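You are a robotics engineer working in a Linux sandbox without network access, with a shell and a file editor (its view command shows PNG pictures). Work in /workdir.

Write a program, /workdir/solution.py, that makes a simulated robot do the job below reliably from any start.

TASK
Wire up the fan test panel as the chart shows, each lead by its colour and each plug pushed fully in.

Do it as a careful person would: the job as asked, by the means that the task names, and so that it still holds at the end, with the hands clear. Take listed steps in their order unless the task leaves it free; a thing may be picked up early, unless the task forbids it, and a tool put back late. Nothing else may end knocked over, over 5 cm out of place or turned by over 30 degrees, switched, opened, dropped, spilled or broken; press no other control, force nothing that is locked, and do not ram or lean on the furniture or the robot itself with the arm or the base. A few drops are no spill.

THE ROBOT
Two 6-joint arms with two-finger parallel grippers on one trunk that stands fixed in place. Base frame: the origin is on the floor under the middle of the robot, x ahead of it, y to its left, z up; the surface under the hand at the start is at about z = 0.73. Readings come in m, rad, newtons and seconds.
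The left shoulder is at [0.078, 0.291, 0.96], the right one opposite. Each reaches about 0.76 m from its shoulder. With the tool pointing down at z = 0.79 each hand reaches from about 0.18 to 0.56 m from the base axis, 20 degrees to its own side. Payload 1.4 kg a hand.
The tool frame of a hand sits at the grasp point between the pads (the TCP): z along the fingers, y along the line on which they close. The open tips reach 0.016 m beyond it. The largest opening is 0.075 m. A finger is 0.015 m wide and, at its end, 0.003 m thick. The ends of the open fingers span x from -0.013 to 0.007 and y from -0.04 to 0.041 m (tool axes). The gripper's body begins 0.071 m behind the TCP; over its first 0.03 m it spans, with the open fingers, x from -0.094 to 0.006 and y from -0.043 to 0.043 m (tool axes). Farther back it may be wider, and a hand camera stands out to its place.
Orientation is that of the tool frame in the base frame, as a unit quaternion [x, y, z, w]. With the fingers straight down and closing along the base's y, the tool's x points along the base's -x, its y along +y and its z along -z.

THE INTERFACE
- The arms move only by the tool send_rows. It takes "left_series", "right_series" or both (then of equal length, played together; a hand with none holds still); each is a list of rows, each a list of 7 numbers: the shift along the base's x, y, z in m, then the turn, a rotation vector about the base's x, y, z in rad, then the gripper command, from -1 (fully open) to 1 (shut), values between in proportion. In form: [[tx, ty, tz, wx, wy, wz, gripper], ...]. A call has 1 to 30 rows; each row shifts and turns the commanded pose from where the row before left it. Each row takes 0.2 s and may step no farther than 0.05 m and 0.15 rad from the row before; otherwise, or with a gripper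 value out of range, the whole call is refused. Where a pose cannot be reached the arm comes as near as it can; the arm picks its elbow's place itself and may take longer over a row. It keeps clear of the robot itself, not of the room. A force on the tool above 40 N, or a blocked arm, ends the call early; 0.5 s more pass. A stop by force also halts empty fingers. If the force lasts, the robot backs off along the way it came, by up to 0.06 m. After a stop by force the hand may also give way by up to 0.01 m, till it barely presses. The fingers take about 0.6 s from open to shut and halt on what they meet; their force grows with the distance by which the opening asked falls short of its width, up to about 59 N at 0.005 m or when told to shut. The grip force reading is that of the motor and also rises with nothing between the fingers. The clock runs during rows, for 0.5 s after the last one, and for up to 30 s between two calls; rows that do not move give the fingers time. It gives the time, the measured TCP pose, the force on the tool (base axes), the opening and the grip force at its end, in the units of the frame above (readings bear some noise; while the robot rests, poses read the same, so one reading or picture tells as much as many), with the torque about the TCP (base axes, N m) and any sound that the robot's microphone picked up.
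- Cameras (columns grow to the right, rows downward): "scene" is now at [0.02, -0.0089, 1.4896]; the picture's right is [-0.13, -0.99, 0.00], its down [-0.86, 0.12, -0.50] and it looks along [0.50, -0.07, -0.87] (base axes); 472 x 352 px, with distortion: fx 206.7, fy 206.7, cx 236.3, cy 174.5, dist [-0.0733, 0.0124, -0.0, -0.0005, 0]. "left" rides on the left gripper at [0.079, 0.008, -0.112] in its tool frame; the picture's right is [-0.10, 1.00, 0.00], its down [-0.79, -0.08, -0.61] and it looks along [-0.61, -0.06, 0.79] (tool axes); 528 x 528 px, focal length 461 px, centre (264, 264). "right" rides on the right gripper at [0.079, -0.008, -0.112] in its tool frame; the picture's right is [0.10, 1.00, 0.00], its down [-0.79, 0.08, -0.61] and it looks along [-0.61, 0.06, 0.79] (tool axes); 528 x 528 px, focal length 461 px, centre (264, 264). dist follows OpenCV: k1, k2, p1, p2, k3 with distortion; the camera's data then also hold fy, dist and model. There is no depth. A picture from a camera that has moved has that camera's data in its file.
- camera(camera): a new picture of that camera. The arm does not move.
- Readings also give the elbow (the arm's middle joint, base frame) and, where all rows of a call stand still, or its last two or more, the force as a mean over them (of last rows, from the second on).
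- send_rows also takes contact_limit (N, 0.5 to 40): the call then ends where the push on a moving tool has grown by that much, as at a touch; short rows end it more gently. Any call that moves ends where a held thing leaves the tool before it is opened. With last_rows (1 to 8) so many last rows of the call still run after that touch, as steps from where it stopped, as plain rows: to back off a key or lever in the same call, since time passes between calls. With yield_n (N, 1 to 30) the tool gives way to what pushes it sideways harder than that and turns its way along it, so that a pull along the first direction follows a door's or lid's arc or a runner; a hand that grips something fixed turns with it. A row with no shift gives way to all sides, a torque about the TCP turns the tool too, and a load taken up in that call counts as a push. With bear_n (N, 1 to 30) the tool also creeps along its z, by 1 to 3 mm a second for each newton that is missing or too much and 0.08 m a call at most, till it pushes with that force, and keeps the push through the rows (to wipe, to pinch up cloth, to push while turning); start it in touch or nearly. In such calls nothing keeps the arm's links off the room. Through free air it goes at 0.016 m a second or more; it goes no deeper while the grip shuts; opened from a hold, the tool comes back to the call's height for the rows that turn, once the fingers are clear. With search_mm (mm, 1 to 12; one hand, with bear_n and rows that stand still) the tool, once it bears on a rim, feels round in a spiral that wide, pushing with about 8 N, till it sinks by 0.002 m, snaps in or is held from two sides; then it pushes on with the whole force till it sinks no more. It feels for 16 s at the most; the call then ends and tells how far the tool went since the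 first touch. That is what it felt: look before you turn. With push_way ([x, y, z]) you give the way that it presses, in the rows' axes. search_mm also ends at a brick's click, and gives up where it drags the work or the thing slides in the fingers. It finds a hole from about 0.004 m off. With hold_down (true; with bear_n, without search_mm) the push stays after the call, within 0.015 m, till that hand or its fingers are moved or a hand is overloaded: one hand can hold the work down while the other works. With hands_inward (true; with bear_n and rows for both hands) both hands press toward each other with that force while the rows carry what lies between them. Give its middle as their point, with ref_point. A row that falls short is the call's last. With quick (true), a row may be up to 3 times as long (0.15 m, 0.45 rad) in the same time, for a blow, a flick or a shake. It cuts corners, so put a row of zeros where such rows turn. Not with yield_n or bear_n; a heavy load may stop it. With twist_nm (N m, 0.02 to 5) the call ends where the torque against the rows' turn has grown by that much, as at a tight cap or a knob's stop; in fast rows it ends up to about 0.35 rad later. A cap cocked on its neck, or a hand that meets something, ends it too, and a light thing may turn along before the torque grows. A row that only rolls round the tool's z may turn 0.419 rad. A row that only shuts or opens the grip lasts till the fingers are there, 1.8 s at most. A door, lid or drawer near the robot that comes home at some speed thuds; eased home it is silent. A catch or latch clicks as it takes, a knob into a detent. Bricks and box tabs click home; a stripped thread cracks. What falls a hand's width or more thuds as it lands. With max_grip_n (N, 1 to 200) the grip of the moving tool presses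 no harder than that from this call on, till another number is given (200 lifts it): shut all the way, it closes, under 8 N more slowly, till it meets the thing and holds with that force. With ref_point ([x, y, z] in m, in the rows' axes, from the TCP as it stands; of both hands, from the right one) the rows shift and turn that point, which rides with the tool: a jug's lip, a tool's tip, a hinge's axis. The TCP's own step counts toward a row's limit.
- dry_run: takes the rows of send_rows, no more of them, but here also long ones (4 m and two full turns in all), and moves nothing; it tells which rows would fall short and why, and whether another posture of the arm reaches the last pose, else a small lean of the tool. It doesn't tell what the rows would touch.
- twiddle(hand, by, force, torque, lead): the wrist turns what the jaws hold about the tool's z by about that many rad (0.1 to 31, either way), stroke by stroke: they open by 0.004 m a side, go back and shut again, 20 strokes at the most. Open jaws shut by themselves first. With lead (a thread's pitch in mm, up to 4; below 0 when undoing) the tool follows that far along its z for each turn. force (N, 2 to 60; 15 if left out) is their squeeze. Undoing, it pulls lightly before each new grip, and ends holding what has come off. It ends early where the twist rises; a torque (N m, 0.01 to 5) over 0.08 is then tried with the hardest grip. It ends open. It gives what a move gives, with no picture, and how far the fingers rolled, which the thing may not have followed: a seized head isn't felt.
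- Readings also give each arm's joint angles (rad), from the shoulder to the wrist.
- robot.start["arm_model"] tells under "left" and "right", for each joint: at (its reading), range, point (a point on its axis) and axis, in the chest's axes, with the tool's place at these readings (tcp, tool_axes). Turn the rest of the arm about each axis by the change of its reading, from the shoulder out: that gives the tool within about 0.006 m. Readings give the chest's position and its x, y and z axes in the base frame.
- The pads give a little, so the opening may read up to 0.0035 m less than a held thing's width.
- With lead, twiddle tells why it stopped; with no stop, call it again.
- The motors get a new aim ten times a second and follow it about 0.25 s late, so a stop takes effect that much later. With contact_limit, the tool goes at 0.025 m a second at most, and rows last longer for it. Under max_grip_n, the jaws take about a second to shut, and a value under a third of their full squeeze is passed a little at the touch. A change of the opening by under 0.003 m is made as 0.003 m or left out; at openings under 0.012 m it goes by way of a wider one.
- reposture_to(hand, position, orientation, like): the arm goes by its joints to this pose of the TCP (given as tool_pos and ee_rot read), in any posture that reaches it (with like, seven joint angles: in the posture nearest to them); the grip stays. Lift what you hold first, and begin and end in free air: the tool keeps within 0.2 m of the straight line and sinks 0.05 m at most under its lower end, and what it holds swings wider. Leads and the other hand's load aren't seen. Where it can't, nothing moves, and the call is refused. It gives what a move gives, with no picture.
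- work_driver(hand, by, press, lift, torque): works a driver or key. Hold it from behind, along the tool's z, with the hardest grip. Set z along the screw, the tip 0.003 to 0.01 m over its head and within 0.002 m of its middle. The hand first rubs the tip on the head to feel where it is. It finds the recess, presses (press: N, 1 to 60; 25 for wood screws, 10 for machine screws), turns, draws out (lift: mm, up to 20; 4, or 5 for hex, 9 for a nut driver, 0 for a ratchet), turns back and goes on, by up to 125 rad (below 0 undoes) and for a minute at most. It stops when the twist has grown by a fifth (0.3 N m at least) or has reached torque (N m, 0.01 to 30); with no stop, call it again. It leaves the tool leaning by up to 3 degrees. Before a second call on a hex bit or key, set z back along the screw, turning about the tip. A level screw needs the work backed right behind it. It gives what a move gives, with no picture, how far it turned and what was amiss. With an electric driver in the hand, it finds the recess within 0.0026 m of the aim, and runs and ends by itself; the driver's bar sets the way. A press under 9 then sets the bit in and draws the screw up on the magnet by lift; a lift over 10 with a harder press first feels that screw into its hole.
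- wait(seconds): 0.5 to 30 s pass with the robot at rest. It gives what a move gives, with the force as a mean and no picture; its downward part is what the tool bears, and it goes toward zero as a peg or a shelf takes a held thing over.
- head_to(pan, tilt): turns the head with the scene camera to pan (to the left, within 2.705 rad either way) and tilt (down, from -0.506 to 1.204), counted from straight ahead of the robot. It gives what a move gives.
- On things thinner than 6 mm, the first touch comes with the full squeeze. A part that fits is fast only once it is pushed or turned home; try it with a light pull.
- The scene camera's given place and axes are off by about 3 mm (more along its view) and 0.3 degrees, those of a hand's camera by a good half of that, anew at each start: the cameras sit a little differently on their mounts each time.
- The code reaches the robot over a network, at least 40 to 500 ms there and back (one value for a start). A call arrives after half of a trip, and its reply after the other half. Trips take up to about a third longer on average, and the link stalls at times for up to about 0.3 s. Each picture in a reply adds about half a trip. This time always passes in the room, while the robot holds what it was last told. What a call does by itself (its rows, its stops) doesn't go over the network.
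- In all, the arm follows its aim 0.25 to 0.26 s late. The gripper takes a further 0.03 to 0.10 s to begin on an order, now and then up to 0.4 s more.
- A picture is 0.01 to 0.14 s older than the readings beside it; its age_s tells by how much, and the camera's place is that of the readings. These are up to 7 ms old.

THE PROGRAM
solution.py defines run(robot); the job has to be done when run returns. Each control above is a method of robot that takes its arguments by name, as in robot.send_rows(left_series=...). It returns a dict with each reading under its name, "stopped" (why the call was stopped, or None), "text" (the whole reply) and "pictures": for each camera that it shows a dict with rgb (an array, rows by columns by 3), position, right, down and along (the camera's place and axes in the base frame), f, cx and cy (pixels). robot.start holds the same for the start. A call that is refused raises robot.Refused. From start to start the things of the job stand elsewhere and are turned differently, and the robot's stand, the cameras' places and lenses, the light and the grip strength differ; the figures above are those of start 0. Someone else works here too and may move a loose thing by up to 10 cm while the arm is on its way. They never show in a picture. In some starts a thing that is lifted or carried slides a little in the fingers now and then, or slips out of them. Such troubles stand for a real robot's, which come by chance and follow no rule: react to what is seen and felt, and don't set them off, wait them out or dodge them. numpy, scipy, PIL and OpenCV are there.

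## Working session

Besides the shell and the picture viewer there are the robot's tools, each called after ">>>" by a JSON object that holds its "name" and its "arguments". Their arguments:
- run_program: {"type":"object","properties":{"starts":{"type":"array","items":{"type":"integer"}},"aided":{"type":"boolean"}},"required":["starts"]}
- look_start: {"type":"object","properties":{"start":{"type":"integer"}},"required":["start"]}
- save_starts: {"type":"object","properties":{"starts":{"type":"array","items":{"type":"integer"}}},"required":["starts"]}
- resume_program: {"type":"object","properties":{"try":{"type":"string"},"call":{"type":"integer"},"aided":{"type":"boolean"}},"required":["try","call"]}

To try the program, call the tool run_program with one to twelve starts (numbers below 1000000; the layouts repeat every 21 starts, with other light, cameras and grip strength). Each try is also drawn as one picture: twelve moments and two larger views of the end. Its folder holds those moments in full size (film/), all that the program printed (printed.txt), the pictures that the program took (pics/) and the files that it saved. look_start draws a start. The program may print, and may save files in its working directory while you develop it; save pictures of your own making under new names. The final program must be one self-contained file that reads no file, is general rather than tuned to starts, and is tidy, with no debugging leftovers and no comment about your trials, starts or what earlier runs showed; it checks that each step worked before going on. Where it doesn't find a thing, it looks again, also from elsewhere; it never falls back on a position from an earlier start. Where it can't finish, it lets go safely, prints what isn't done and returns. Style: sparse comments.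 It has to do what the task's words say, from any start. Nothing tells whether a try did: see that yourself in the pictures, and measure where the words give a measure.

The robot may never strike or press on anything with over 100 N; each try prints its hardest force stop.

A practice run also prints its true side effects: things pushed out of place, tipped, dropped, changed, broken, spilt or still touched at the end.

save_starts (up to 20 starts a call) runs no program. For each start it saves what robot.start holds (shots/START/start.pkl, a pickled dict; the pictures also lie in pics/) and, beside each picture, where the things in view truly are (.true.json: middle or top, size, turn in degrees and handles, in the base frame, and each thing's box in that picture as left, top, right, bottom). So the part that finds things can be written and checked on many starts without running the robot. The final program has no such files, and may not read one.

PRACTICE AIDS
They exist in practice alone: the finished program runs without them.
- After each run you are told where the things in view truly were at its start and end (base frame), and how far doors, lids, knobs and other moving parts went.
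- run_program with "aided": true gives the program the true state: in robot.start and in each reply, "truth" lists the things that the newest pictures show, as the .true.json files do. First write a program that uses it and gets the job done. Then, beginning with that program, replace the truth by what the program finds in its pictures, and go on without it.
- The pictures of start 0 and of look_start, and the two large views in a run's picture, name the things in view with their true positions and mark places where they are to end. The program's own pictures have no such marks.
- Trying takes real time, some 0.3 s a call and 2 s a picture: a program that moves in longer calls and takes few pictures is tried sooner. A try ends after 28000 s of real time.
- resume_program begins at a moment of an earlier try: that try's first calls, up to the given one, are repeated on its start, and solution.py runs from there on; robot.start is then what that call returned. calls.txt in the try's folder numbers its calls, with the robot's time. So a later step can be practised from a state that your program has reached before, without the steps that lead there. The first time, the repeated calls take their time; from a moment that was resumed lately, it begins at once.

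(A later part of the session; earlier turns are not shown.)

View /workdir/v/h.png

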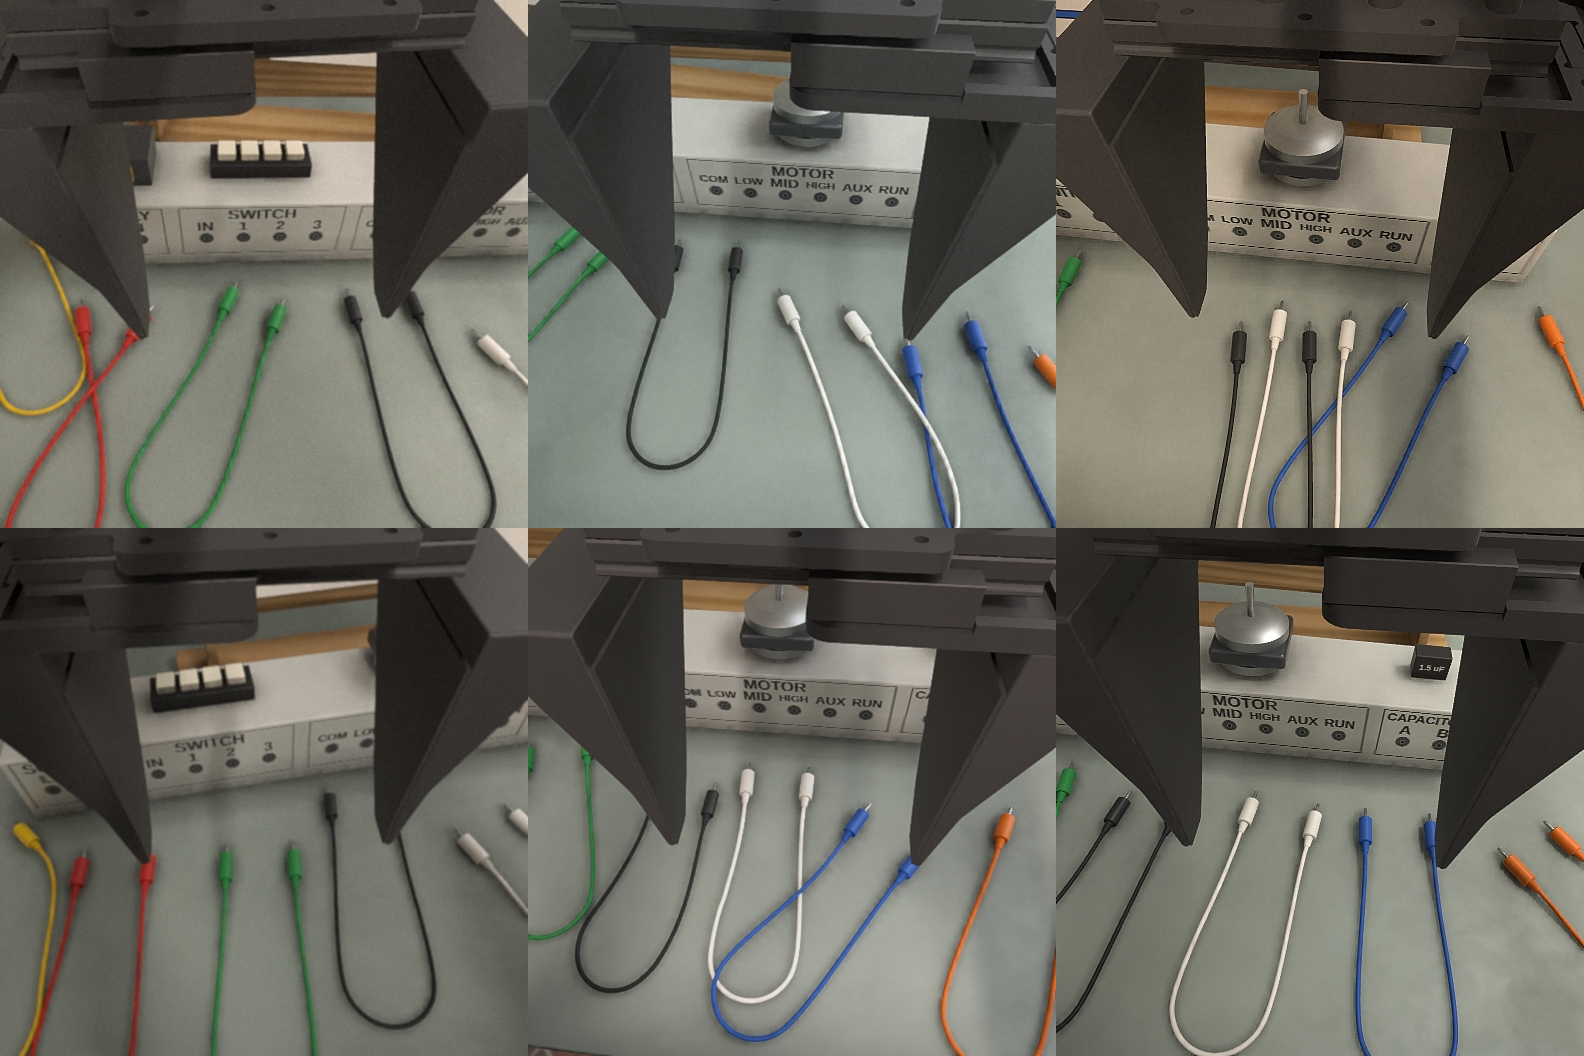

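```bash
cd /workdir; cat > solution.py <<'EOF'
import numpy as np, pickle, time
from scipy.spatial.transform import Rotation as Rot

def tool_rot(yaw, pitch):
    down = np.array([[-1,0,0],[0,1,0],[0,0,-1.]])
    return Rot.from_euler('z', yaw).as_matrix() @ Rot.from_euler('y', -pitch).as_matrix() @ down

def run(robot):
    log=[]
    last=robot.start
    cmd={h:[np.array(last[h+'_tool_pos']), Rot.from_quat(last[h+'_ee_rot']).as_matrix()] for h in ('left','right')}
    def rows(h,p,R,g,step=0.04,still=0):
        d=np.array(p)-cmd[h][0]; w=Rot.from_matrix(R@cmd[h][1].T).as_rotvec()
        n=int(max(1,np.ceil(np.linalg.norm(d)/step),np.ceil(np.linalg.norm(w)/0.12)))
        return [list(d/n)+list(w/n)+[g]]*n+[[0]*6+[g]]*still
    def go(h,p,R,g,**k):
        t=time.time()
        r=robot.send_rows(**{h+'_series':rows(h,p,R,g,**k)})
        cmd[h]=[np.array(p),R]
        e=np.array(r[h+'_tool_pos'])-p
        w=Rot.from_matrix(Rot.from_quat(r[h+'_ee_rot']).as_matrix()@R.T).as_rotvec()
        print(h,p,'err',np.round(e*1000,1),np.round(np.degrees(w),2),r['stopped'],list(r['pictures']),r[h+'_force'],r['time'],round(time.time()-t,2))
        log.append(('go',h,p,R,r))
        return r
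    def cam(c):
        t=time.time()
        r=robot.camera(camera=c); log.append(('cam',c,r)); print('cam',c,round(time.time()-t,2), list(r))
        return r
    r=go('left',[0.25,0.48,1.02],tool_rot(0,0),-1); print(r['text'])
    r=go('right',[0.25,-0.48,1.02],tool_rot(0,0),-1)
    r=robot.head_to(pan=0.0,tilt=0.9); print(r['text'],list(r['pictures'])); log.append(('head',r))
    r=cam('scene'); print(r['text'])
    r=robot.dry_run(left_series=[[0.5,-0.6,-0.2,0,0,0,-1]]); print(r)
    r=robot.dry_run(left_series=[[0.1,-0.1,-0.1,0,0,0,-1]]); print(r)
    for p,a in [([0.42,0.28,0.88],20),([0.48,0.28,0.82],25),([0.48,0.2,0.82],25),([0.48,0.12,0.82],25),([0.48,0.04,0.82],25),([0.48,-0.04,0.82],25),([0.42,0.1,0.86],10)]:
        go('left',p,tool_rot(0,np.radians(a)),-1,still=1); cam('left')
    go('left',[0.42,0.1,0.86],tool_rot(0,np.radians(10)),0.0,still=3); cam('left')
    go('left',[0.42,0.1,0.86],tool_rot(0,np.radians(10)),0.65,still=3); cam('left')
    go('left',[0.42,0.1,0.86],tool_rot(0,np.radians(10)),1,still=3); cam('left')
    cam('scene')
    go('left',[0.25,0.48,1.02],tool_rot(0,0),-1)
    for p,a in [([0.42,-0.25,0.88],20),([0.48,-0.25,0.82],25),([0.48,-0.17,0.82],25),([0.48,-0.09,0.82],25),([0.48,-0.01,0.82],25)]:
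        go('right',p,tool_rot(0,np.radians(a)),-1,still=1); cam('right')
    cam('scene')
    pickle.dump(log,open('log.pkl','wb'))
EOF
```

```text
(no output)
```

>>> {"name": "run_program", "arguments": {"starts": [0], "aided": true}}

```text
start 0: the program ran to its end; ended at 41 s after 39 calls; force stops 0; side effects: none; picture: runs/003_start0/film.png
truly, at the start (base frame, m): yellow test lead middle [0.463, 0.369, 0.733]; yellow test plug middle [0.562, 0.457, 0.736], turned -59.0 degrees; yellow test plug middle [0.597, 0.399, 0.736], turned -59.0 degrees; red test lead middle [0.346, 0.304, 0.734]; red test plug middle [0.471, 0.32, 0.738], turned 105.0 degrees; red test plug middle [0.464, 0.263, 0.736], turned 65.0 degrees; green test lead middle [0.36, 0.2, 0.733]; green test plug middle [0.493, 0.172, 0.736], turned -112.0 degrees; green test plug middle [0.467, 0.123, 0.736], turned -112.0 degrees; black test lead middle [0.347, 0.0, 0.733]; black test plug middle [0.476, 0.041, 0.736], turned -87.0 degrees; black test plug middle [0.479, -0.027, 0.736], turned -87.0 degrees; white test lead middle [0.299, -0.183, 0.734]; white test plug middle [0.421, -0.092, 0.736], turned -62.0 degrees; white test plug middle [0.408, -0.162, 0.737], turned -56.0 degrees; blue test lead middle [0.265, -0.274, 0.734]
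truly, at the end (base frame, m): yellow test lead middle [0.463, 0.369, 0.733]; yellow test plug middle [0.562, 0.457, 0.736], turned -59.0 degrees; red test lead middle [0.346, 0.304, 0.734]; red test plug middle [0.471, 0.32, 0.738], turned 105.0 degrees; red test plug middle [0.464, 0.263, 0.736], turned 65.0 degrees; green test lead middle [0.36, 0.2, 0.733]; green test plug middle [0.493, 0.172, 0.736], turned -112.0 degrees; green test plug middle [0.467, 0.123, 0.736], turned -112.0 degrees; black test lead middle [0.347, 0.0, 0.733]; black test plug middle [0.476, 0.041, 0.736], turned -87.0 degrees; black test plug middle [0.479, -0.027, 0.736], turned -87.0 degrees; white test lead middle [0.299, -0.183, 0.734]; white test plug middle [0.421, -0.092, 0.736], turned -62.0 degrees; white test plug middle [0.408, -0.162, 0.737], turned -56.0 degrees; blue test lead middle [0.265, -0.274, 0.734]; blue test plug middle [0.375, -0.215, 0.736], turned -81.0 degrees
-6.3  0.2  1.3] [ 0.02  0.65 -0.11] None [] [-4.6, -0.3, 0.9] 11.7 3.35
cam left 2.29 ['stopped', 'text', 'taken', 'truth', 'pictures']
left [0.48, 0.2, 0.82] err [-0.2  1.2  1.6] [-0.12 -0.29 -0.5 ] None [] [-3.9, 1.6, 0.3] 13.6 4.4
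cam left 1.47 ['stopped', 'text', 'taken', 'truth', 'pictures']
left [0.48, 0.12, 0.82] err [-1.4  1.5  2.3] [-0.12 -0.18 -0.5 ] None [] [-4.3, 3.1, 0.3] 15.4 5.79
cam left 1.72 ['stopped', 'text', 'taken', 'truth', 'pictures']
left [0.48, 0.04, 0.82] err [-1.5  1.3  4.3] [-0.21 -0.07 -0.63] None [] [-5.3, 3.6, 1.1] 17.1 6.55
cam left 2.77 ['stopped', 'text', 'taken', 'truth', 'pictures']
left [0.48, -0.04, 0.82] err [-0.9  1.7  4.3] [-0.21  0.04 -0.63] None [] [-6.2, 7.0, 0.1] 18.8 3.88
cam left 1.71 ['stopped', 'text', 'taken', 'truth', 'pictures']
left [0.42, 0.1, 0.86] err [ 1.4 -2.5 -5.5] [ 0.46 -0.1   0.04] None [] [5.9, -4.0, -0.5] 20.8 6.26
cam left 1.73 ['stopped', 'text', 'taken', 'truth', 'pictures']
left [0.42, 0.1, 0.86] err [ 0.4 -1.9 -4.9] [ 0.23 -0.1   0.02] None [] [3.6, -2.4, 0.2] 22.9 4.74
cam left 2.0 ['stopped', 'text', 'taken', 'truth', 'pictures']
left [0.42, 0.1, 0.86] err [ 0.1 -1.5 -5.1] [0.22 0.02 0.13] None [] [4.2, -1.6, -0.1] 25.0 5.08
cam left 1.61 ['stopped', 'text', 'taken', 'truth', 'pictures']
left [0.42, 0.1, 0.86] err [-1.1 -1.  -4.8] [0.33 0.36 0.14] None [] [1.9, 0.0, -0.5] 27.1 4.95
cam left 1.73 ['stopped', 'text', 'taken', 'truth', 'pictures']
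cam scene 1.92 ['stopped', 'text', 'taken', 'truth', 'pictures']
left [0.25, 0.48, 1.02] err [-2.  -3.  -2.5] [-0.11 -0.23  0.  ] None [] [-3.4, -4.2, -3.1] 30.9 12.25
right [0.42, -0.25, 0.88] err [-5.  -3.1  2.5] [0.41 0.77 0.31] None [] [-3.3, -0.7, 0.4] 33.5 9.47
cam right 3.26 ['stopped', 'text', 'taken', 'truth', 'pictures']
right [0.48, -0.25, 0.82] err [-5.3  1.6  1.4] [0.11 0.65 0.02] None [] [-6.7, -0.8, 1.0] 35.4 3.67
cam right 1.56 ['stopped', 'text', 'taken', 'truth', 'pictures']
right [0.48, -0.17, 0.82] err [-1.7 -1.5  2.8] [ 0.2  -0.07  0.16] None [] [-4.4, -1.9, 0.0] 37.1 4.38
cam right 1.5 ['stopped', 'text', 'taken', 'truth', 'pictures']
right [0.48, -0.09, 0.82] err [-1.  -1.5  2.4] [0.31 0.04 0.19] None [] [-5.9, -3.7, -0.3] 38.9 7.54
cam right 2.83 ['stopped', 'text', 'taken', 'truth', 'pictures']
right [0.48, -0.01, 0.82] err [-1.  -0.4  3.4] [0.4  0.04 0.32] None [] [-5.6, -4.9, -0.2] 40.6 4.45
cam right 1.78 ['stopped', 'text', 'taken', 'truth', 'pictures']
cam scene 2.68 ['stopped', 'text', 'taken', 'truth', 'pictures']
```

```bash
cd /workdir; ls runs/* | head -50
```

```text
runs/002_start1:
pics

runs/003_start0:
calls.txt
film
film.png
log.pkl
pics
printed.txt
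solution.py
```

```bash
cd /workdir/runs/003_start0; head -c 6000 printed.txt; cat calls.txt | head -20; ls pics film
```

```text
left [0.25, 0.48, 1.02] err [-3.  -2.7 -0.9] [-0.34  0.8   0.  ] None [] [0.6, 0.2, -0.4] 2.3 12.75
time: 2.3
left_tool_pos: [0.247, 0.4773, 1.0191]
left_ee_rot: [0.0, 1.0, -0.003, -0.007]
left_force: [0.6, 0.2, -0.4]
left_ft_torque: [-0.07, 0.01, 0.05]
left_gripper_width: 0.075
left_finger_force: 0.0
left_joint angles: [-0.651, 0.096, 0.0, 1.573, 1.489, 1.576, -0.651]
left_elbow: [0.096, 0.327, 1.2231]
right_tool_pos: [0.2479, -0.1173, 1.0252]
right_ee_rot: [-0.002, 1.0, -0.001, 0.004]
right_force: [-0.8, 0.2, -0.7]
right_ft_torque: [0.04, -0.02, 0.03]
right_gripper_width: 0.075
right_finger_force: 0.0
right_joint angles: [0.67, 0.098, 0.0, 1.541, 1.499, 1.576, 0.667]
right_elbow: [0.0959, -0.271, 1.2229]
left joints allow a turn about the tool's z of: [1.396, -2.967]
chest position: [-0.0001, 0.0002, 0.9599]
chest axes: [[1.0, 0.0, 0.0], [0.0, 1.0, 0.0], [0.0, 0.0, 1.0]]
head pan, tilt: [-0.134, 1.047]
right [0.25, -0.48, 1.02] err [-3.5  2.1  0.6] [-0.34  0.57  0.  ] None [] [-4.7, 4.3, -4.7] 5.1 12.39
time: 6.4
left_tool_pos: [0.2472, 0.478, 1.0193]
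left_ee_rot: [-0.001, 1.0, -0.003, -0.007]
left_force: [-2.2, -2.7, -3.1]
left_ft_torque: [-0.02, 0.0, 0.06]
left_gripper_width: 0.075
left_finger_force: 0.0
left_joint angles: [-0.653, 0.096, 0.0, 1.571, 1.489, 1.576, -0.651]
left_elbow: [0.096, 0.327, 1.2231]
right_tool_pos: [0.2473, -0.4787, 1.021]
right_ee_rot: [0.0, 1.0, -0.003, -0.003]
right_force: [-2.4, 3.4, -1.4]
right_ft_torque: [-0.05, 0.04, -0.03]
right_gripper_width: 0.075
right_finger_force: 0.1
right_joint angles: [-0.653, 0.089, 0.0, 1.571, 1.484, 1.581, -0.651]
right_elbow: [0.0942, -0.326, 1.223]
chest position: [-0.0001, 0.0002, 0.9599]
chest axes: [[1.0, 0.0, 0.0], [0.0, 1.0, 0.0], [0.0, 0.0, 1.0]]
head pan, tilt: [0.002, 0.901] []
cam scene 1.66 ['stopped', 'text', 'taken', 'truth', 'pictures']
taken
{'stopped': None, 'text': 'left hand would fall short: row 1 (row 1: joint 4 at its end (1 is at the shoulder); short by 0.423 m and 0.0 rad; no clear posture reaches the last pose from here)', 'left hand would fall short': 'row 1 (row 1: joint 4 at its end (1 is at the shoulder); short by 0.423 m and 0.0 rad; no clear posture reaches the last pose from here)', 'truth': [{'name': 'yellow test lead', 'centre': [0.463, 0.369, 0.733], 'corners': [[0.54, 0.444, 0.736], [0.381, 0.361, 0.732], [0.402, 0.314, 0.732], [0.575, 0.386, 0.736]], 'top_z': 0.737}, {'name': 'yellow test plug', 'centre': [0.597, 0.399, 0.736], 'size': [0.013, 0.013, 0.055], 'yaw': -59.0, 'tilt': 90, 'foot_top_z': [0.73, 0.743]}, {'name': 'red test lead', 'centre': [0.346, 0.304, 0.734], 'corners': [[0.272, 0.338, 0.732], [0.264, 0.291, 0.732], [0.441, 0.274, 0.736], [0.446, 0.313, 0.737]], 'top_z': 0.739}, {'name': 'red test plug', 'centre': [0.471, 0.32, 0.738], 'size': [0.013, 0.013, 0.055], 'yaw': 105.0, 'tilt': 92, 'foot_top_z': [0.729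, 0.747]}, {'name': 'red test plug', 'centre': [0.464, 0.263, 0.736], 'size': [0.013, 0.013, 0.055], 'yaw': 65.0, 'tilt': 90, 'foot_top_z': [0.73, 0.743]}, {'name': 'green test lead', 'centre': [0.36, 0.2, 0.733], 'corners': [[0.301, 0.256, 0.732], [0.278, 0.21, 0.732], [0.444, 0.133, 0.736], [0.469, 0.182, 0.736]], 'top_z': 0.737}, {'name': 'green test plug', 'centre': [0.493, 0.172, 0.736], 'size': [0.013, 0.013, 0.055], 'yaw': -112.0, 'tilt': 90, 'foot_top_z': [0.73, 0.743]}, {'name': 'green test plug', 'centre': [0.467, 0.123, 0.736], 'size': [0.013, 0.013, 0.055], 'yaw': -112.0, 'tilt': 90, 'foot_top_z': [0.73, 0.743]}, {'name': 'black test lead', 'centre': [0.347, 0.0, 0.733], 'corners': [[0.45, 0.04, 0.736], [0.267, 0.021, 0.732], [0.27, -0.031, 0.732], [0.454, -0.028, 0.736]], 'top_z': 0.737}, {'name': 'black test plug', 'centre': [0.476, 0.041, 0.736], 'size': [0.013, 0.013, 0.055], 'yaw': -87.0, 'tilt': 90, 'foot_top_z': [0.73, 0.743]}, {'name': 'black test plug', 'centre': [0.479, -0.027, 0.736], 'size': [0.013, 0.013, 0.055], 'yaw': -87.0, 'tilt': 90, 'foot_top_z': [0.73, 0.743]}, {'name': 'white test lead', 'centre': [0.299, -0.183, 0.734], 'corners': [[0.398, -0.104, 0.736], [0.217, -0.194, 0.732], [0.238, -0.242, 0.732], [0.387, -0.177, 0.737]], 'top_z': 0.738}, {'name': 'white test plug', 'centre': [0.421, -0.092, 0.736], 'size': [0.013, 0.013, 0.055], 'yaw': -62.0, 'tilt': 90, 'foot_top_z': [0.73, 0.743]}, {'name': 'white test plug', 'centre': [0.408, -0.162, 0.737], 'size': [0.013, 0.013, 0.055], 'yaw': -56.0, 'tilt': 89, 'foot_top_z': [0.73, 0.744]}, {'name': 'blue test lead', 'centre': [0.265, -0.274, 0.734], 'corners': [[0.35, -0.219, 0.736], [0.183, -0.265, 0.735], [0.198, -0.319, 0.732], [0.383, -0.282, 0.736]], 'top_z': 0.737}, {'name': 'blue test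 plug', 'centre': [0.375, -0.215, 0.736], 'size': [0.013, 0.013, 0.055], 'yaw': -81.0, 'tilt': 90, 'foot_top_z': [0.73, 0.743]}], 'pictures': {}}
{'stopped': None, 'text': 'every row is in reach', 'every row is in reach': '', 'truth': [{'name': 'yellow test lead', 'centre': [0.463, 0.369, 0.733], 'corners': [[0.54, 0.444, 0.736], [0.381, 0.361, 0.732], [0.402, 0.314, 0.732], [0.575, 0.386, 0.736]], 'top_z': 0.737}, {'name': 'yellow test plug', 'centre': [0.597, 0.399, 0.736], 'size': [0.013, 0.013, 0.055], 'yaw': -59.0, 'tilt': 90, 'foot_top_z': [0.73, 0.743]}, {'name': 'red test lead', 'centre': [0.346, 0.304, 0.734], 'corners': [[0.272, 0.338, 0.732], [0.264, 0.291, 0.732], [0.441, 0.274, 0.736], [0.446, 0.313, 0.737]], 'top_z': 0.739}, {'name': 'red test plug', 'centre': [0.471, 0.32, 0.738], 'size': [0.013, 0.013, 0.055], 'yaw': 105.0, 'tilt': 92, 'foot_top_z': [0.729, 0.747]}, {'name': 'red test plug', 'centre': [0.464, 0.263, 0.736], 'size': [0.013, 0.013, 0.055], 'yaw': 65.0, 'tilt': 90, 'foot_top_z': [0.73, 0.743]}, {'name': 'green test lead', 'centre': [0.36, 0.2, 0.733], 'corners': [[0.301, 0.256, 0.732], [0.278, 0.21, 0.732], [0.444, 0.133, 0.736], [0.469, 0.182, 0.736]], 'top_z': 0.737}, {'name': 'green test plug', 'centre': [0.493, 0.172, 0.736], 'size': [0.013, 0.013, 0.055], 'yaw': -112.0,1 2.3 s send_rows
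2 5.1 s send_rows
3 6.4 s head_to
4 6.7 s camera
5 7.0 s dry_run
6 7.3 s dry_run
7 9.8 s send_rows
8 10.1 s camera
9 11.7 s send_rows
10 11.9 s camera
11 13.6 s send_rows
12 13.8 s camera
13 15.4 s send_rows
14 15.6 s camera
15 17.1 s send_rows
16 17.4 s camera
17 18.8 s send_rows
18 19.0 s camera
19 20.8 s send_rows
20 21.1 s camera
film:
00_0s.png
01_5s.png
02_7s.png
03_12s.png
04_17s.png
05_23s.png
06_23s.png
07_28s.png
08_33s.png
09_39s.png
10_41s.png
11_41s.png

pics:
000_left.json
000_left.png
000_right.json
000_right.png
000_scene.json
000_scene.png
005_scene.json
005_scene.png
009_left.json
009_left.png
012_left.json
012_left.png
014_left.json
014_left.png
016_left.json
016_left.png
019_left.json
019_left.png
021_left.json
021_left.png
023_left.json
023_left.png
026_left.json
026_left.png
028_left.json
028_left.png
030_left.json
030_left.png
031_scene.json
031_scene.png
035_right.json
035_right.png
037_right.json
037_right.png
039_right.json
039_right.png
042_right.json
042_right.png
044_right.json
044_right.png
045_scene.json
045_scene.png
```

View /workdir/runs/003_start0/film.png

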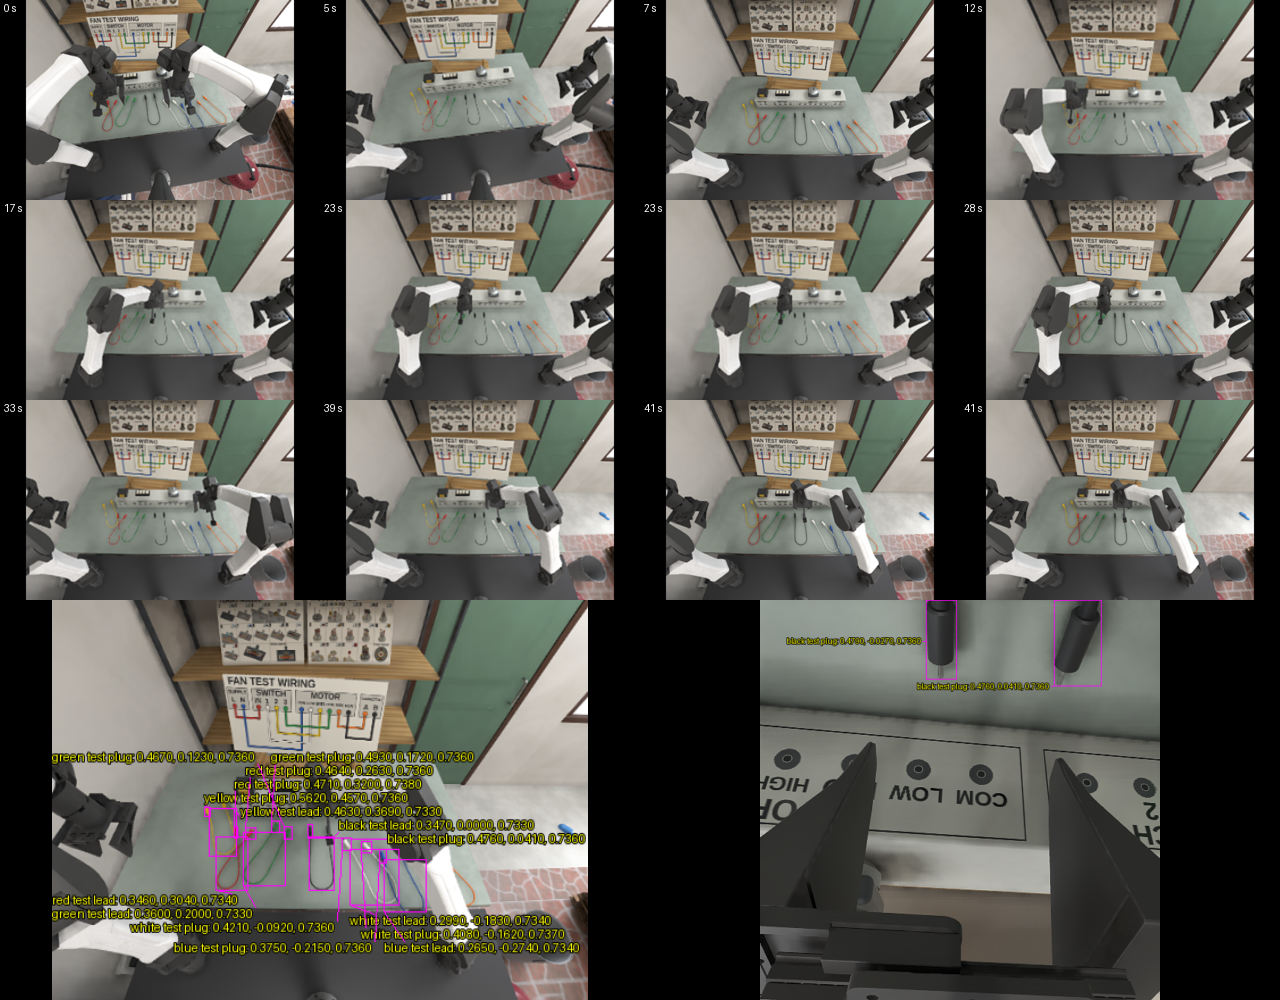

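```bash
cd /workdir; cat > mont.py <<'EOF'
import sys,cv2,numpy as np
def mont(files,out,cols=3,scale=1.0):
    ims=[]
    for f in files:
        im=cv2.imread(f)
        if 'left' in f.split('/')[-1] or 'right' in f.split('/')[-1]: im=im[::-1,::-1].copy()
        c=np.zeros((max(528,im.shape[0]),max(528,im.shape[1]),3),np.uint8); c[:im.shape[0],:im.shape[1]]=im
        cv2.putText(c,f.split('/')[-1][:-4],(5,18),0,0.55,(0,255,255),1)
        ims.append(c)
    while len(ims)%cols: ims.append(np.zeros_like(ims[0]))
    m=np.vstack([np.hstack(ims[i:i+cols]) for i in range(0,len(ims),cols)])
    if scale!=1: m=cv2.resize(m,None,fx=scale,fy=scale,interpolation=cv2.INTER_AREA)
    cv2.imwrite(out,m)
if __name__=='__main__':
    mont(sys.argv[4:],sys.argv[1],int(sys.argv[2]),float(sys.argv[3]))
EOF
P=runs/003_start0/pics; python3 mont.py v/a.png 3 1 $P/0{09,12,14,16,19,21,23,28,30}_left.png;  python3 mont.py v/b.png 3 1 $P/0{35,37,39,42,44}_right.png $P/005_scene.png
```

```text
(no output)
```

View /workdir/v/a.png

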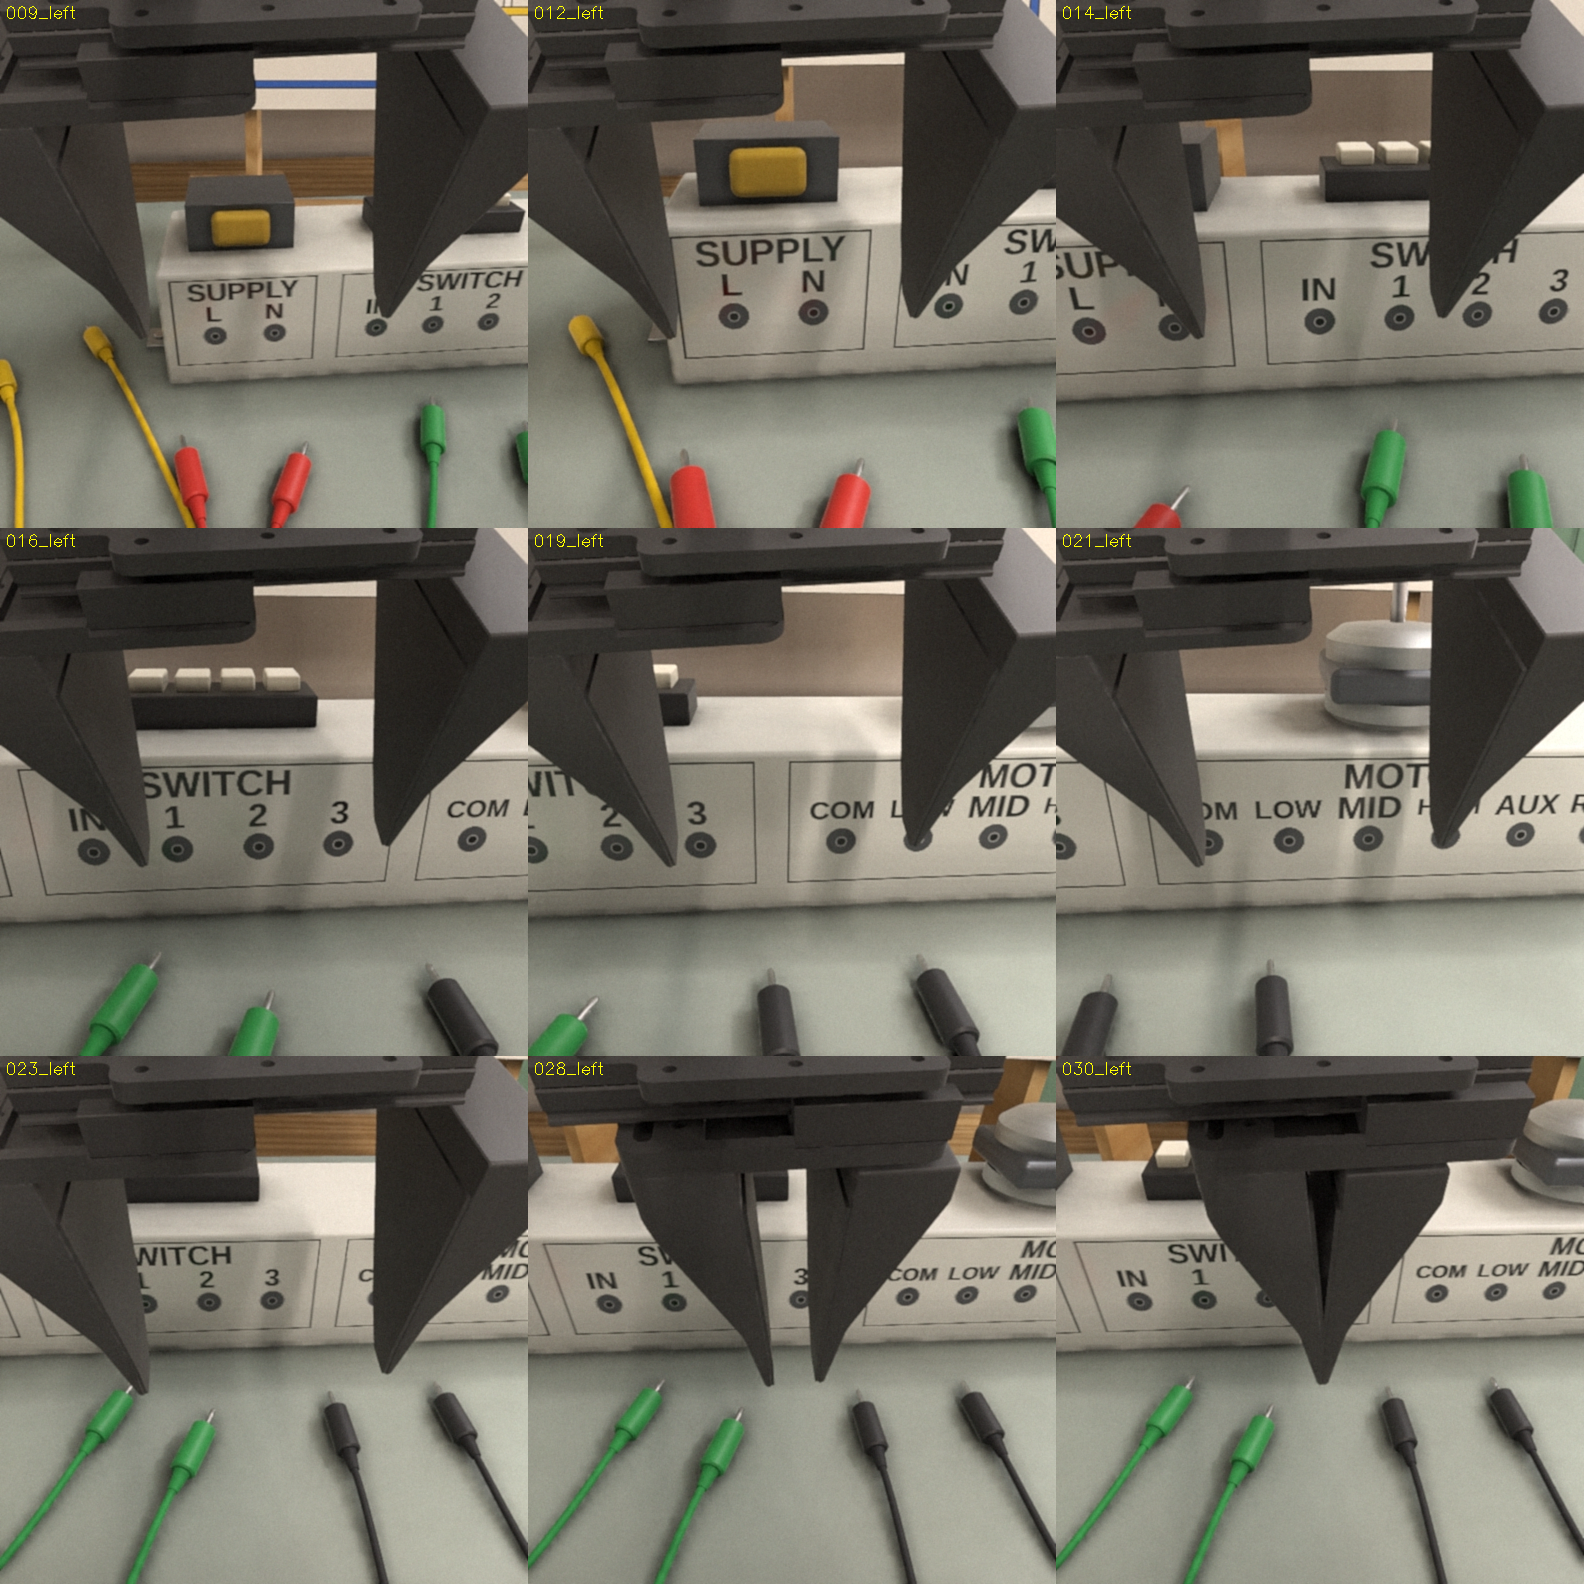

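View /workdir/v/b.png

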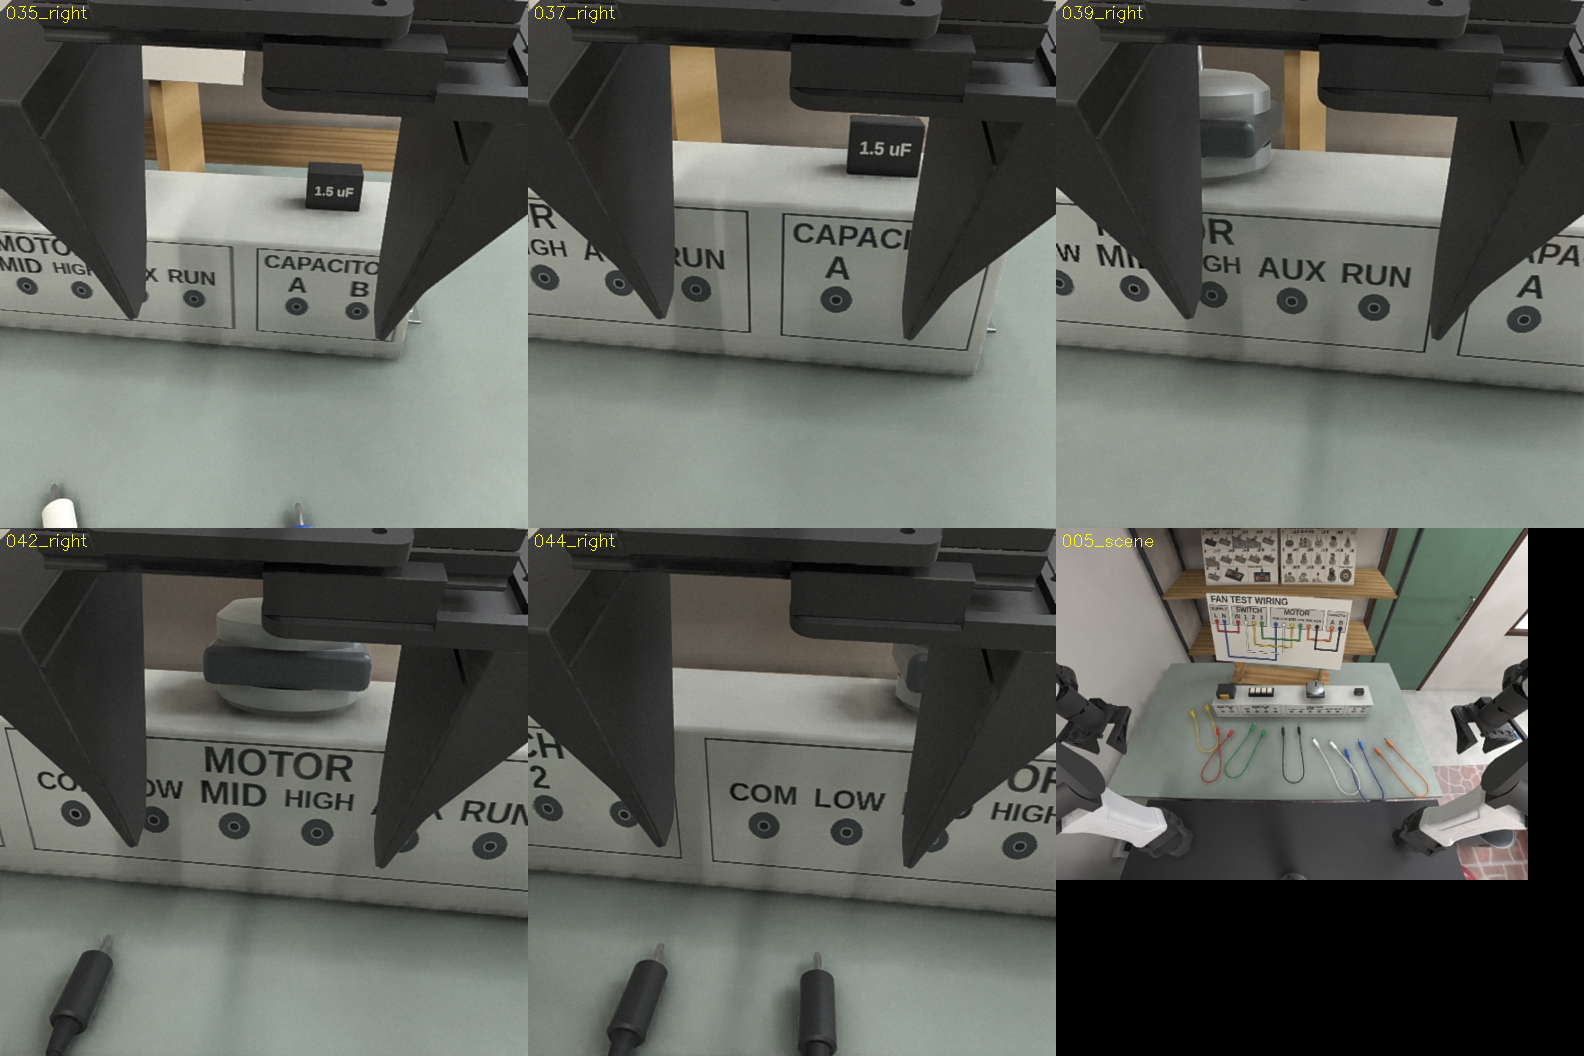

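```bash
cd /workdir; python3 -c "
import cv2
P='runs/003_start0/pics/'
a=cv2.imread(P+'016_left.png')[::-1,::-1]
b=cv2.imread(P+'044_right.png')[::-1,::-1]
import numpy as np
x=cv2.resize(a[220:400,130:400],None,fx=4,fy=4,interpolation=cv2.INTER_CUBIC)
y=cv2.resize(b[380:528,60:330],None,fx=4,fy=4,interpolation=cv2.INTER_CUBIC)
cv2.imwrite('v/a.png',np.vstack([x,y]))
s=cv2.imread(P+'005_scene.png')
cv2.imwrite('v/b.png',cv2.resize(s[55:280,110:390],None,fx=5,fy=5,interpolation=cv2.INTER_CUBIC))
"
```

```text
(no output)
```

View /workdir/v/a.png

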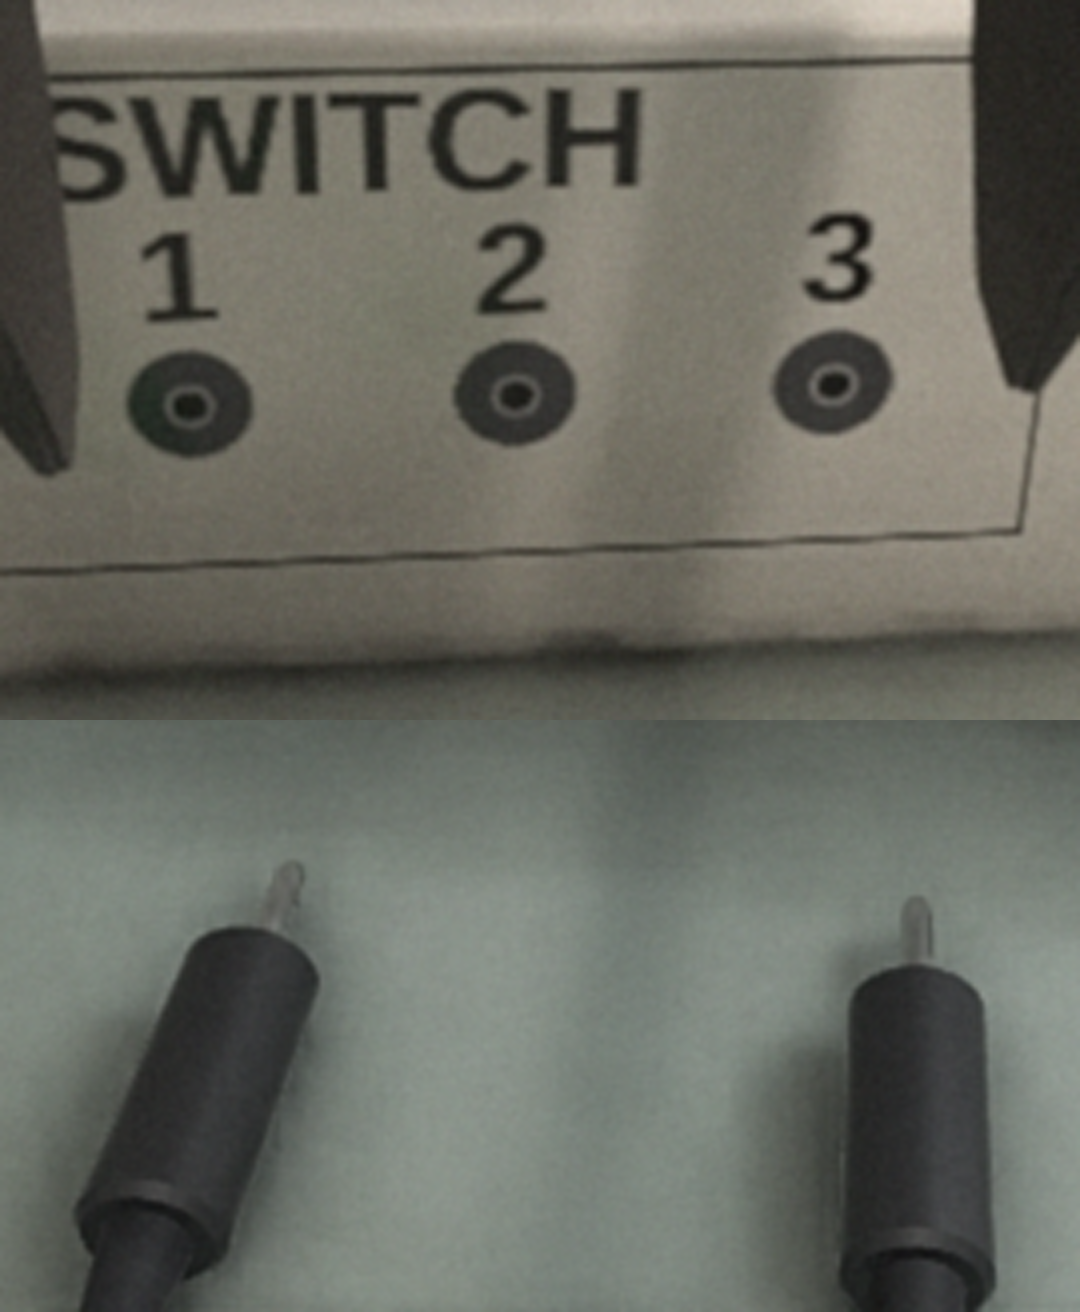

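View /workdir/v/b.png

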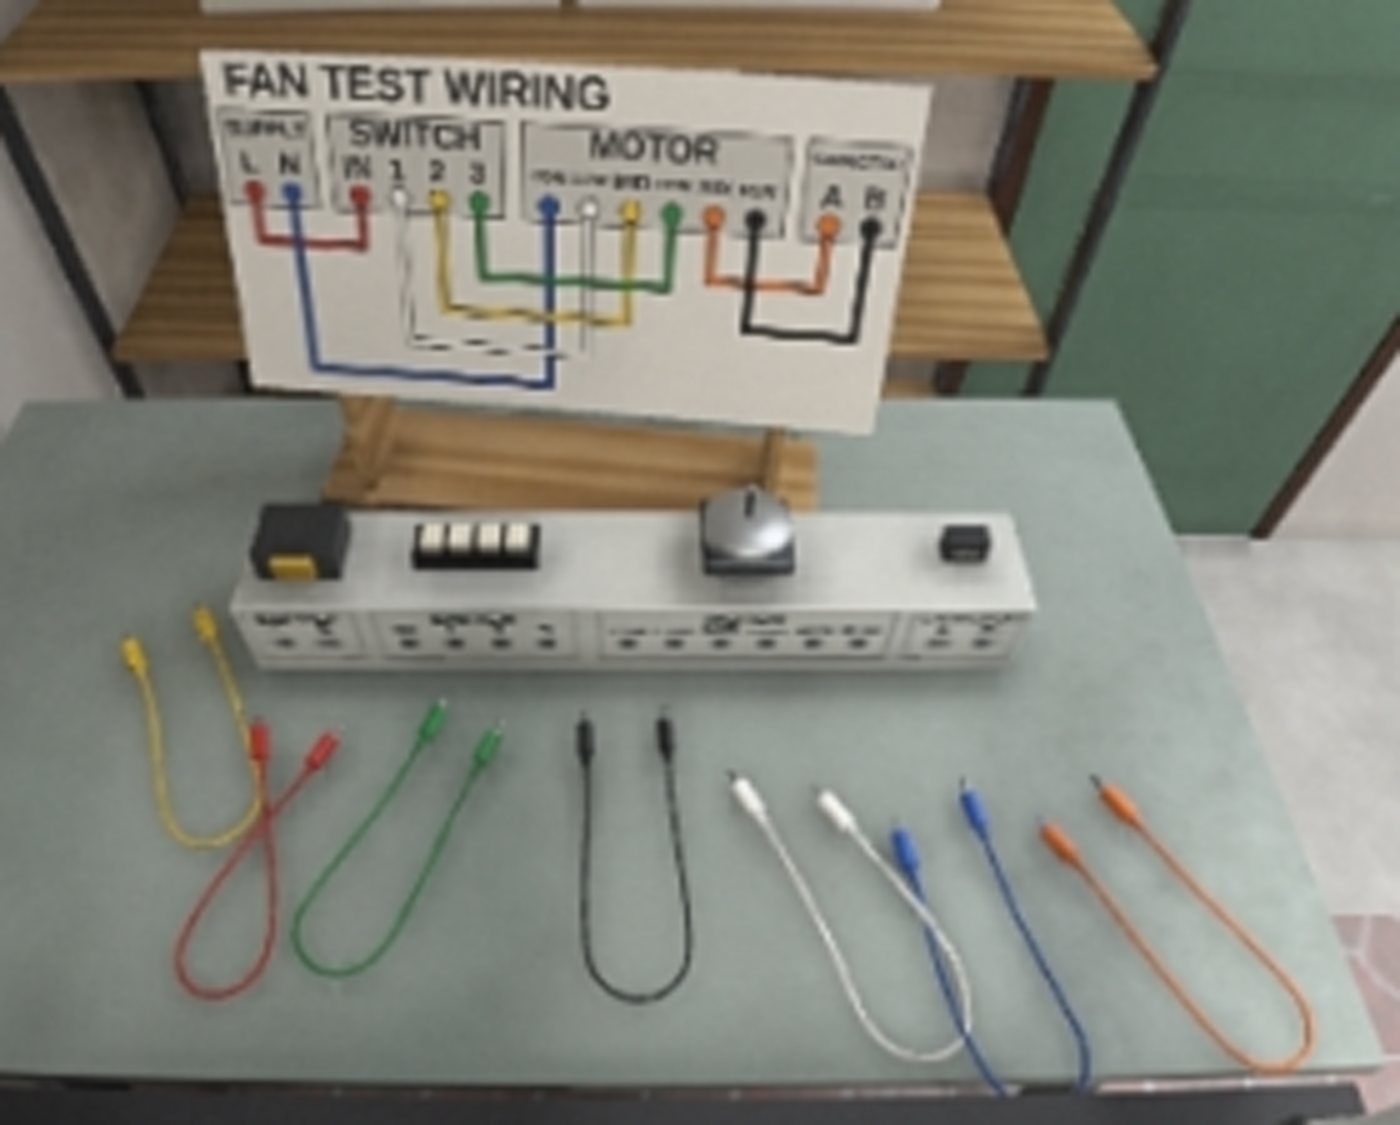

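```bash
cd /workdir; cat > g1.py <<'EOF'
import pickle,numpy as np,cv2
from scipy.spatial.transform import Rotation as Rot
log=pickle.load(open('runs/003_start0/log.pkl','rb'))
cams=[l for l in log if l[0]=='cam']
sc=cams[0][2]['pictures']['scene']
def ray(c,u,v):
    K=np.array([[c['f'],0,c['cx']],[0,c.get('fy',c['f']),c['cy']],[0,0,1]])
    x,y=cv2.undistortPoints(np.array([[[u,v]]],float),K,np.array(c.get('dist',np.zeros(5)),float))[0,0]
    return c['right']*x+c['down']*y+c['along']
def P(u,v): return ray(sc,110+u/5,55+v/5)
def onz(d,z): return sc['position']+d*(z-sc['position'][2])/d[2]
def onx(d,x): return sc['position']+d*(x-sc['position'][0])/d[0]
a=onz(P(258,668),0.73); b=onz(P(1012,668),0.73); print(a,b)
x=(a[0]+b[0])/2
for u in [285,327,408,454,501,547,628,674,721,766,812,858,938,984]: print(np.round(onx(P(u,643),x),4))
print(onx(P(233,607),x),onx(P(1037,610),x))
zt=onx(P(233,607),x)[2]
print('back',onz(P(1012,514),zt))
for n,uv in dict(y1=(133,652),y2=(205,623),k1=(585,738),k2=(666,733),w1=(746,795),w2=(834,808)).items(): print(n,onz(P(*uv),0.7365))
print('table',onz(P(20,405),.73),onz(P(1115,402),.73),onz(P(1380,1065),.73),onz(P(0,1078),.73))
print('stand',onz(P(325,498),.73),onz(P(818,445),.745))
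for l in cams[1:3]: print(l[2]['pictures'][l[1]].keys())
EOF
python3 g1.py
```

```text
[0.55831771 0.34095855 0.73      ] [ 0.55926046 -0.3461136   0.73      ]
[0.5588 0.3059 0.7683]
[0.5588 0.2683 0.7685]
[0.5588 0.1966 0.7689]
[0.5588 0.1561 0.769 ]
[0.5588 0.1148 0.7692]
[0.5588 0.0746 0.7693]
[0.5588 0.0039 0.7695]
[ 0.5588 -0.0362  0.7696]
[ 0.5588 -0.0772  0.7696]
[ 0.5588 -0.1166  0.7696]
[ 0.5588 -0.1569  0.7696]
[ 0.5588 -0.1974  0.7696]
[ 0.5588 -0.2682  0.7696]
[ 0.5588 -0.3093  0.7695]
[0.55878909 0.33678545 0.81979947] [ 0.55878909 -0.34213713  0.81696242]
back [ 0.66688772 -0.34472486  0.81979947]
y1 [0.57093017 0.4594556  0.7365    ]
y2 [0.6045607  0.40017855 0.7365    ]
k1 [0.48264447 0.04038529 0.7365    ]
k2 [ 0.48768819 -0.02876773  0.7365    ]
w1 [ 0.42858052 -0.09344406  0.7365    ]
w2 [ 0.41650605 -0.16469116  0.7365    ]
table [0.9231562  0.70633945 0.73      ] [ 0.92744911 -0.5524097   0.73      ] [ 0.20713359 -0.54484579  0.73      ] [0.20056925 0.45257155 0.73      ]
stand [0.77215421 0.31920653 0.73      ] [ 0.83588908 -0.19674776  0.745     ]
dict_keys(['position', 'right', 'down', 'along', 'f', 'cx', 'cy', 'age_s', 'rgb'])
dict_keys(['position', 'right', 'down', 'along', 'f', 'cx', 'cy', 'age_s', 'rgb'])
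```

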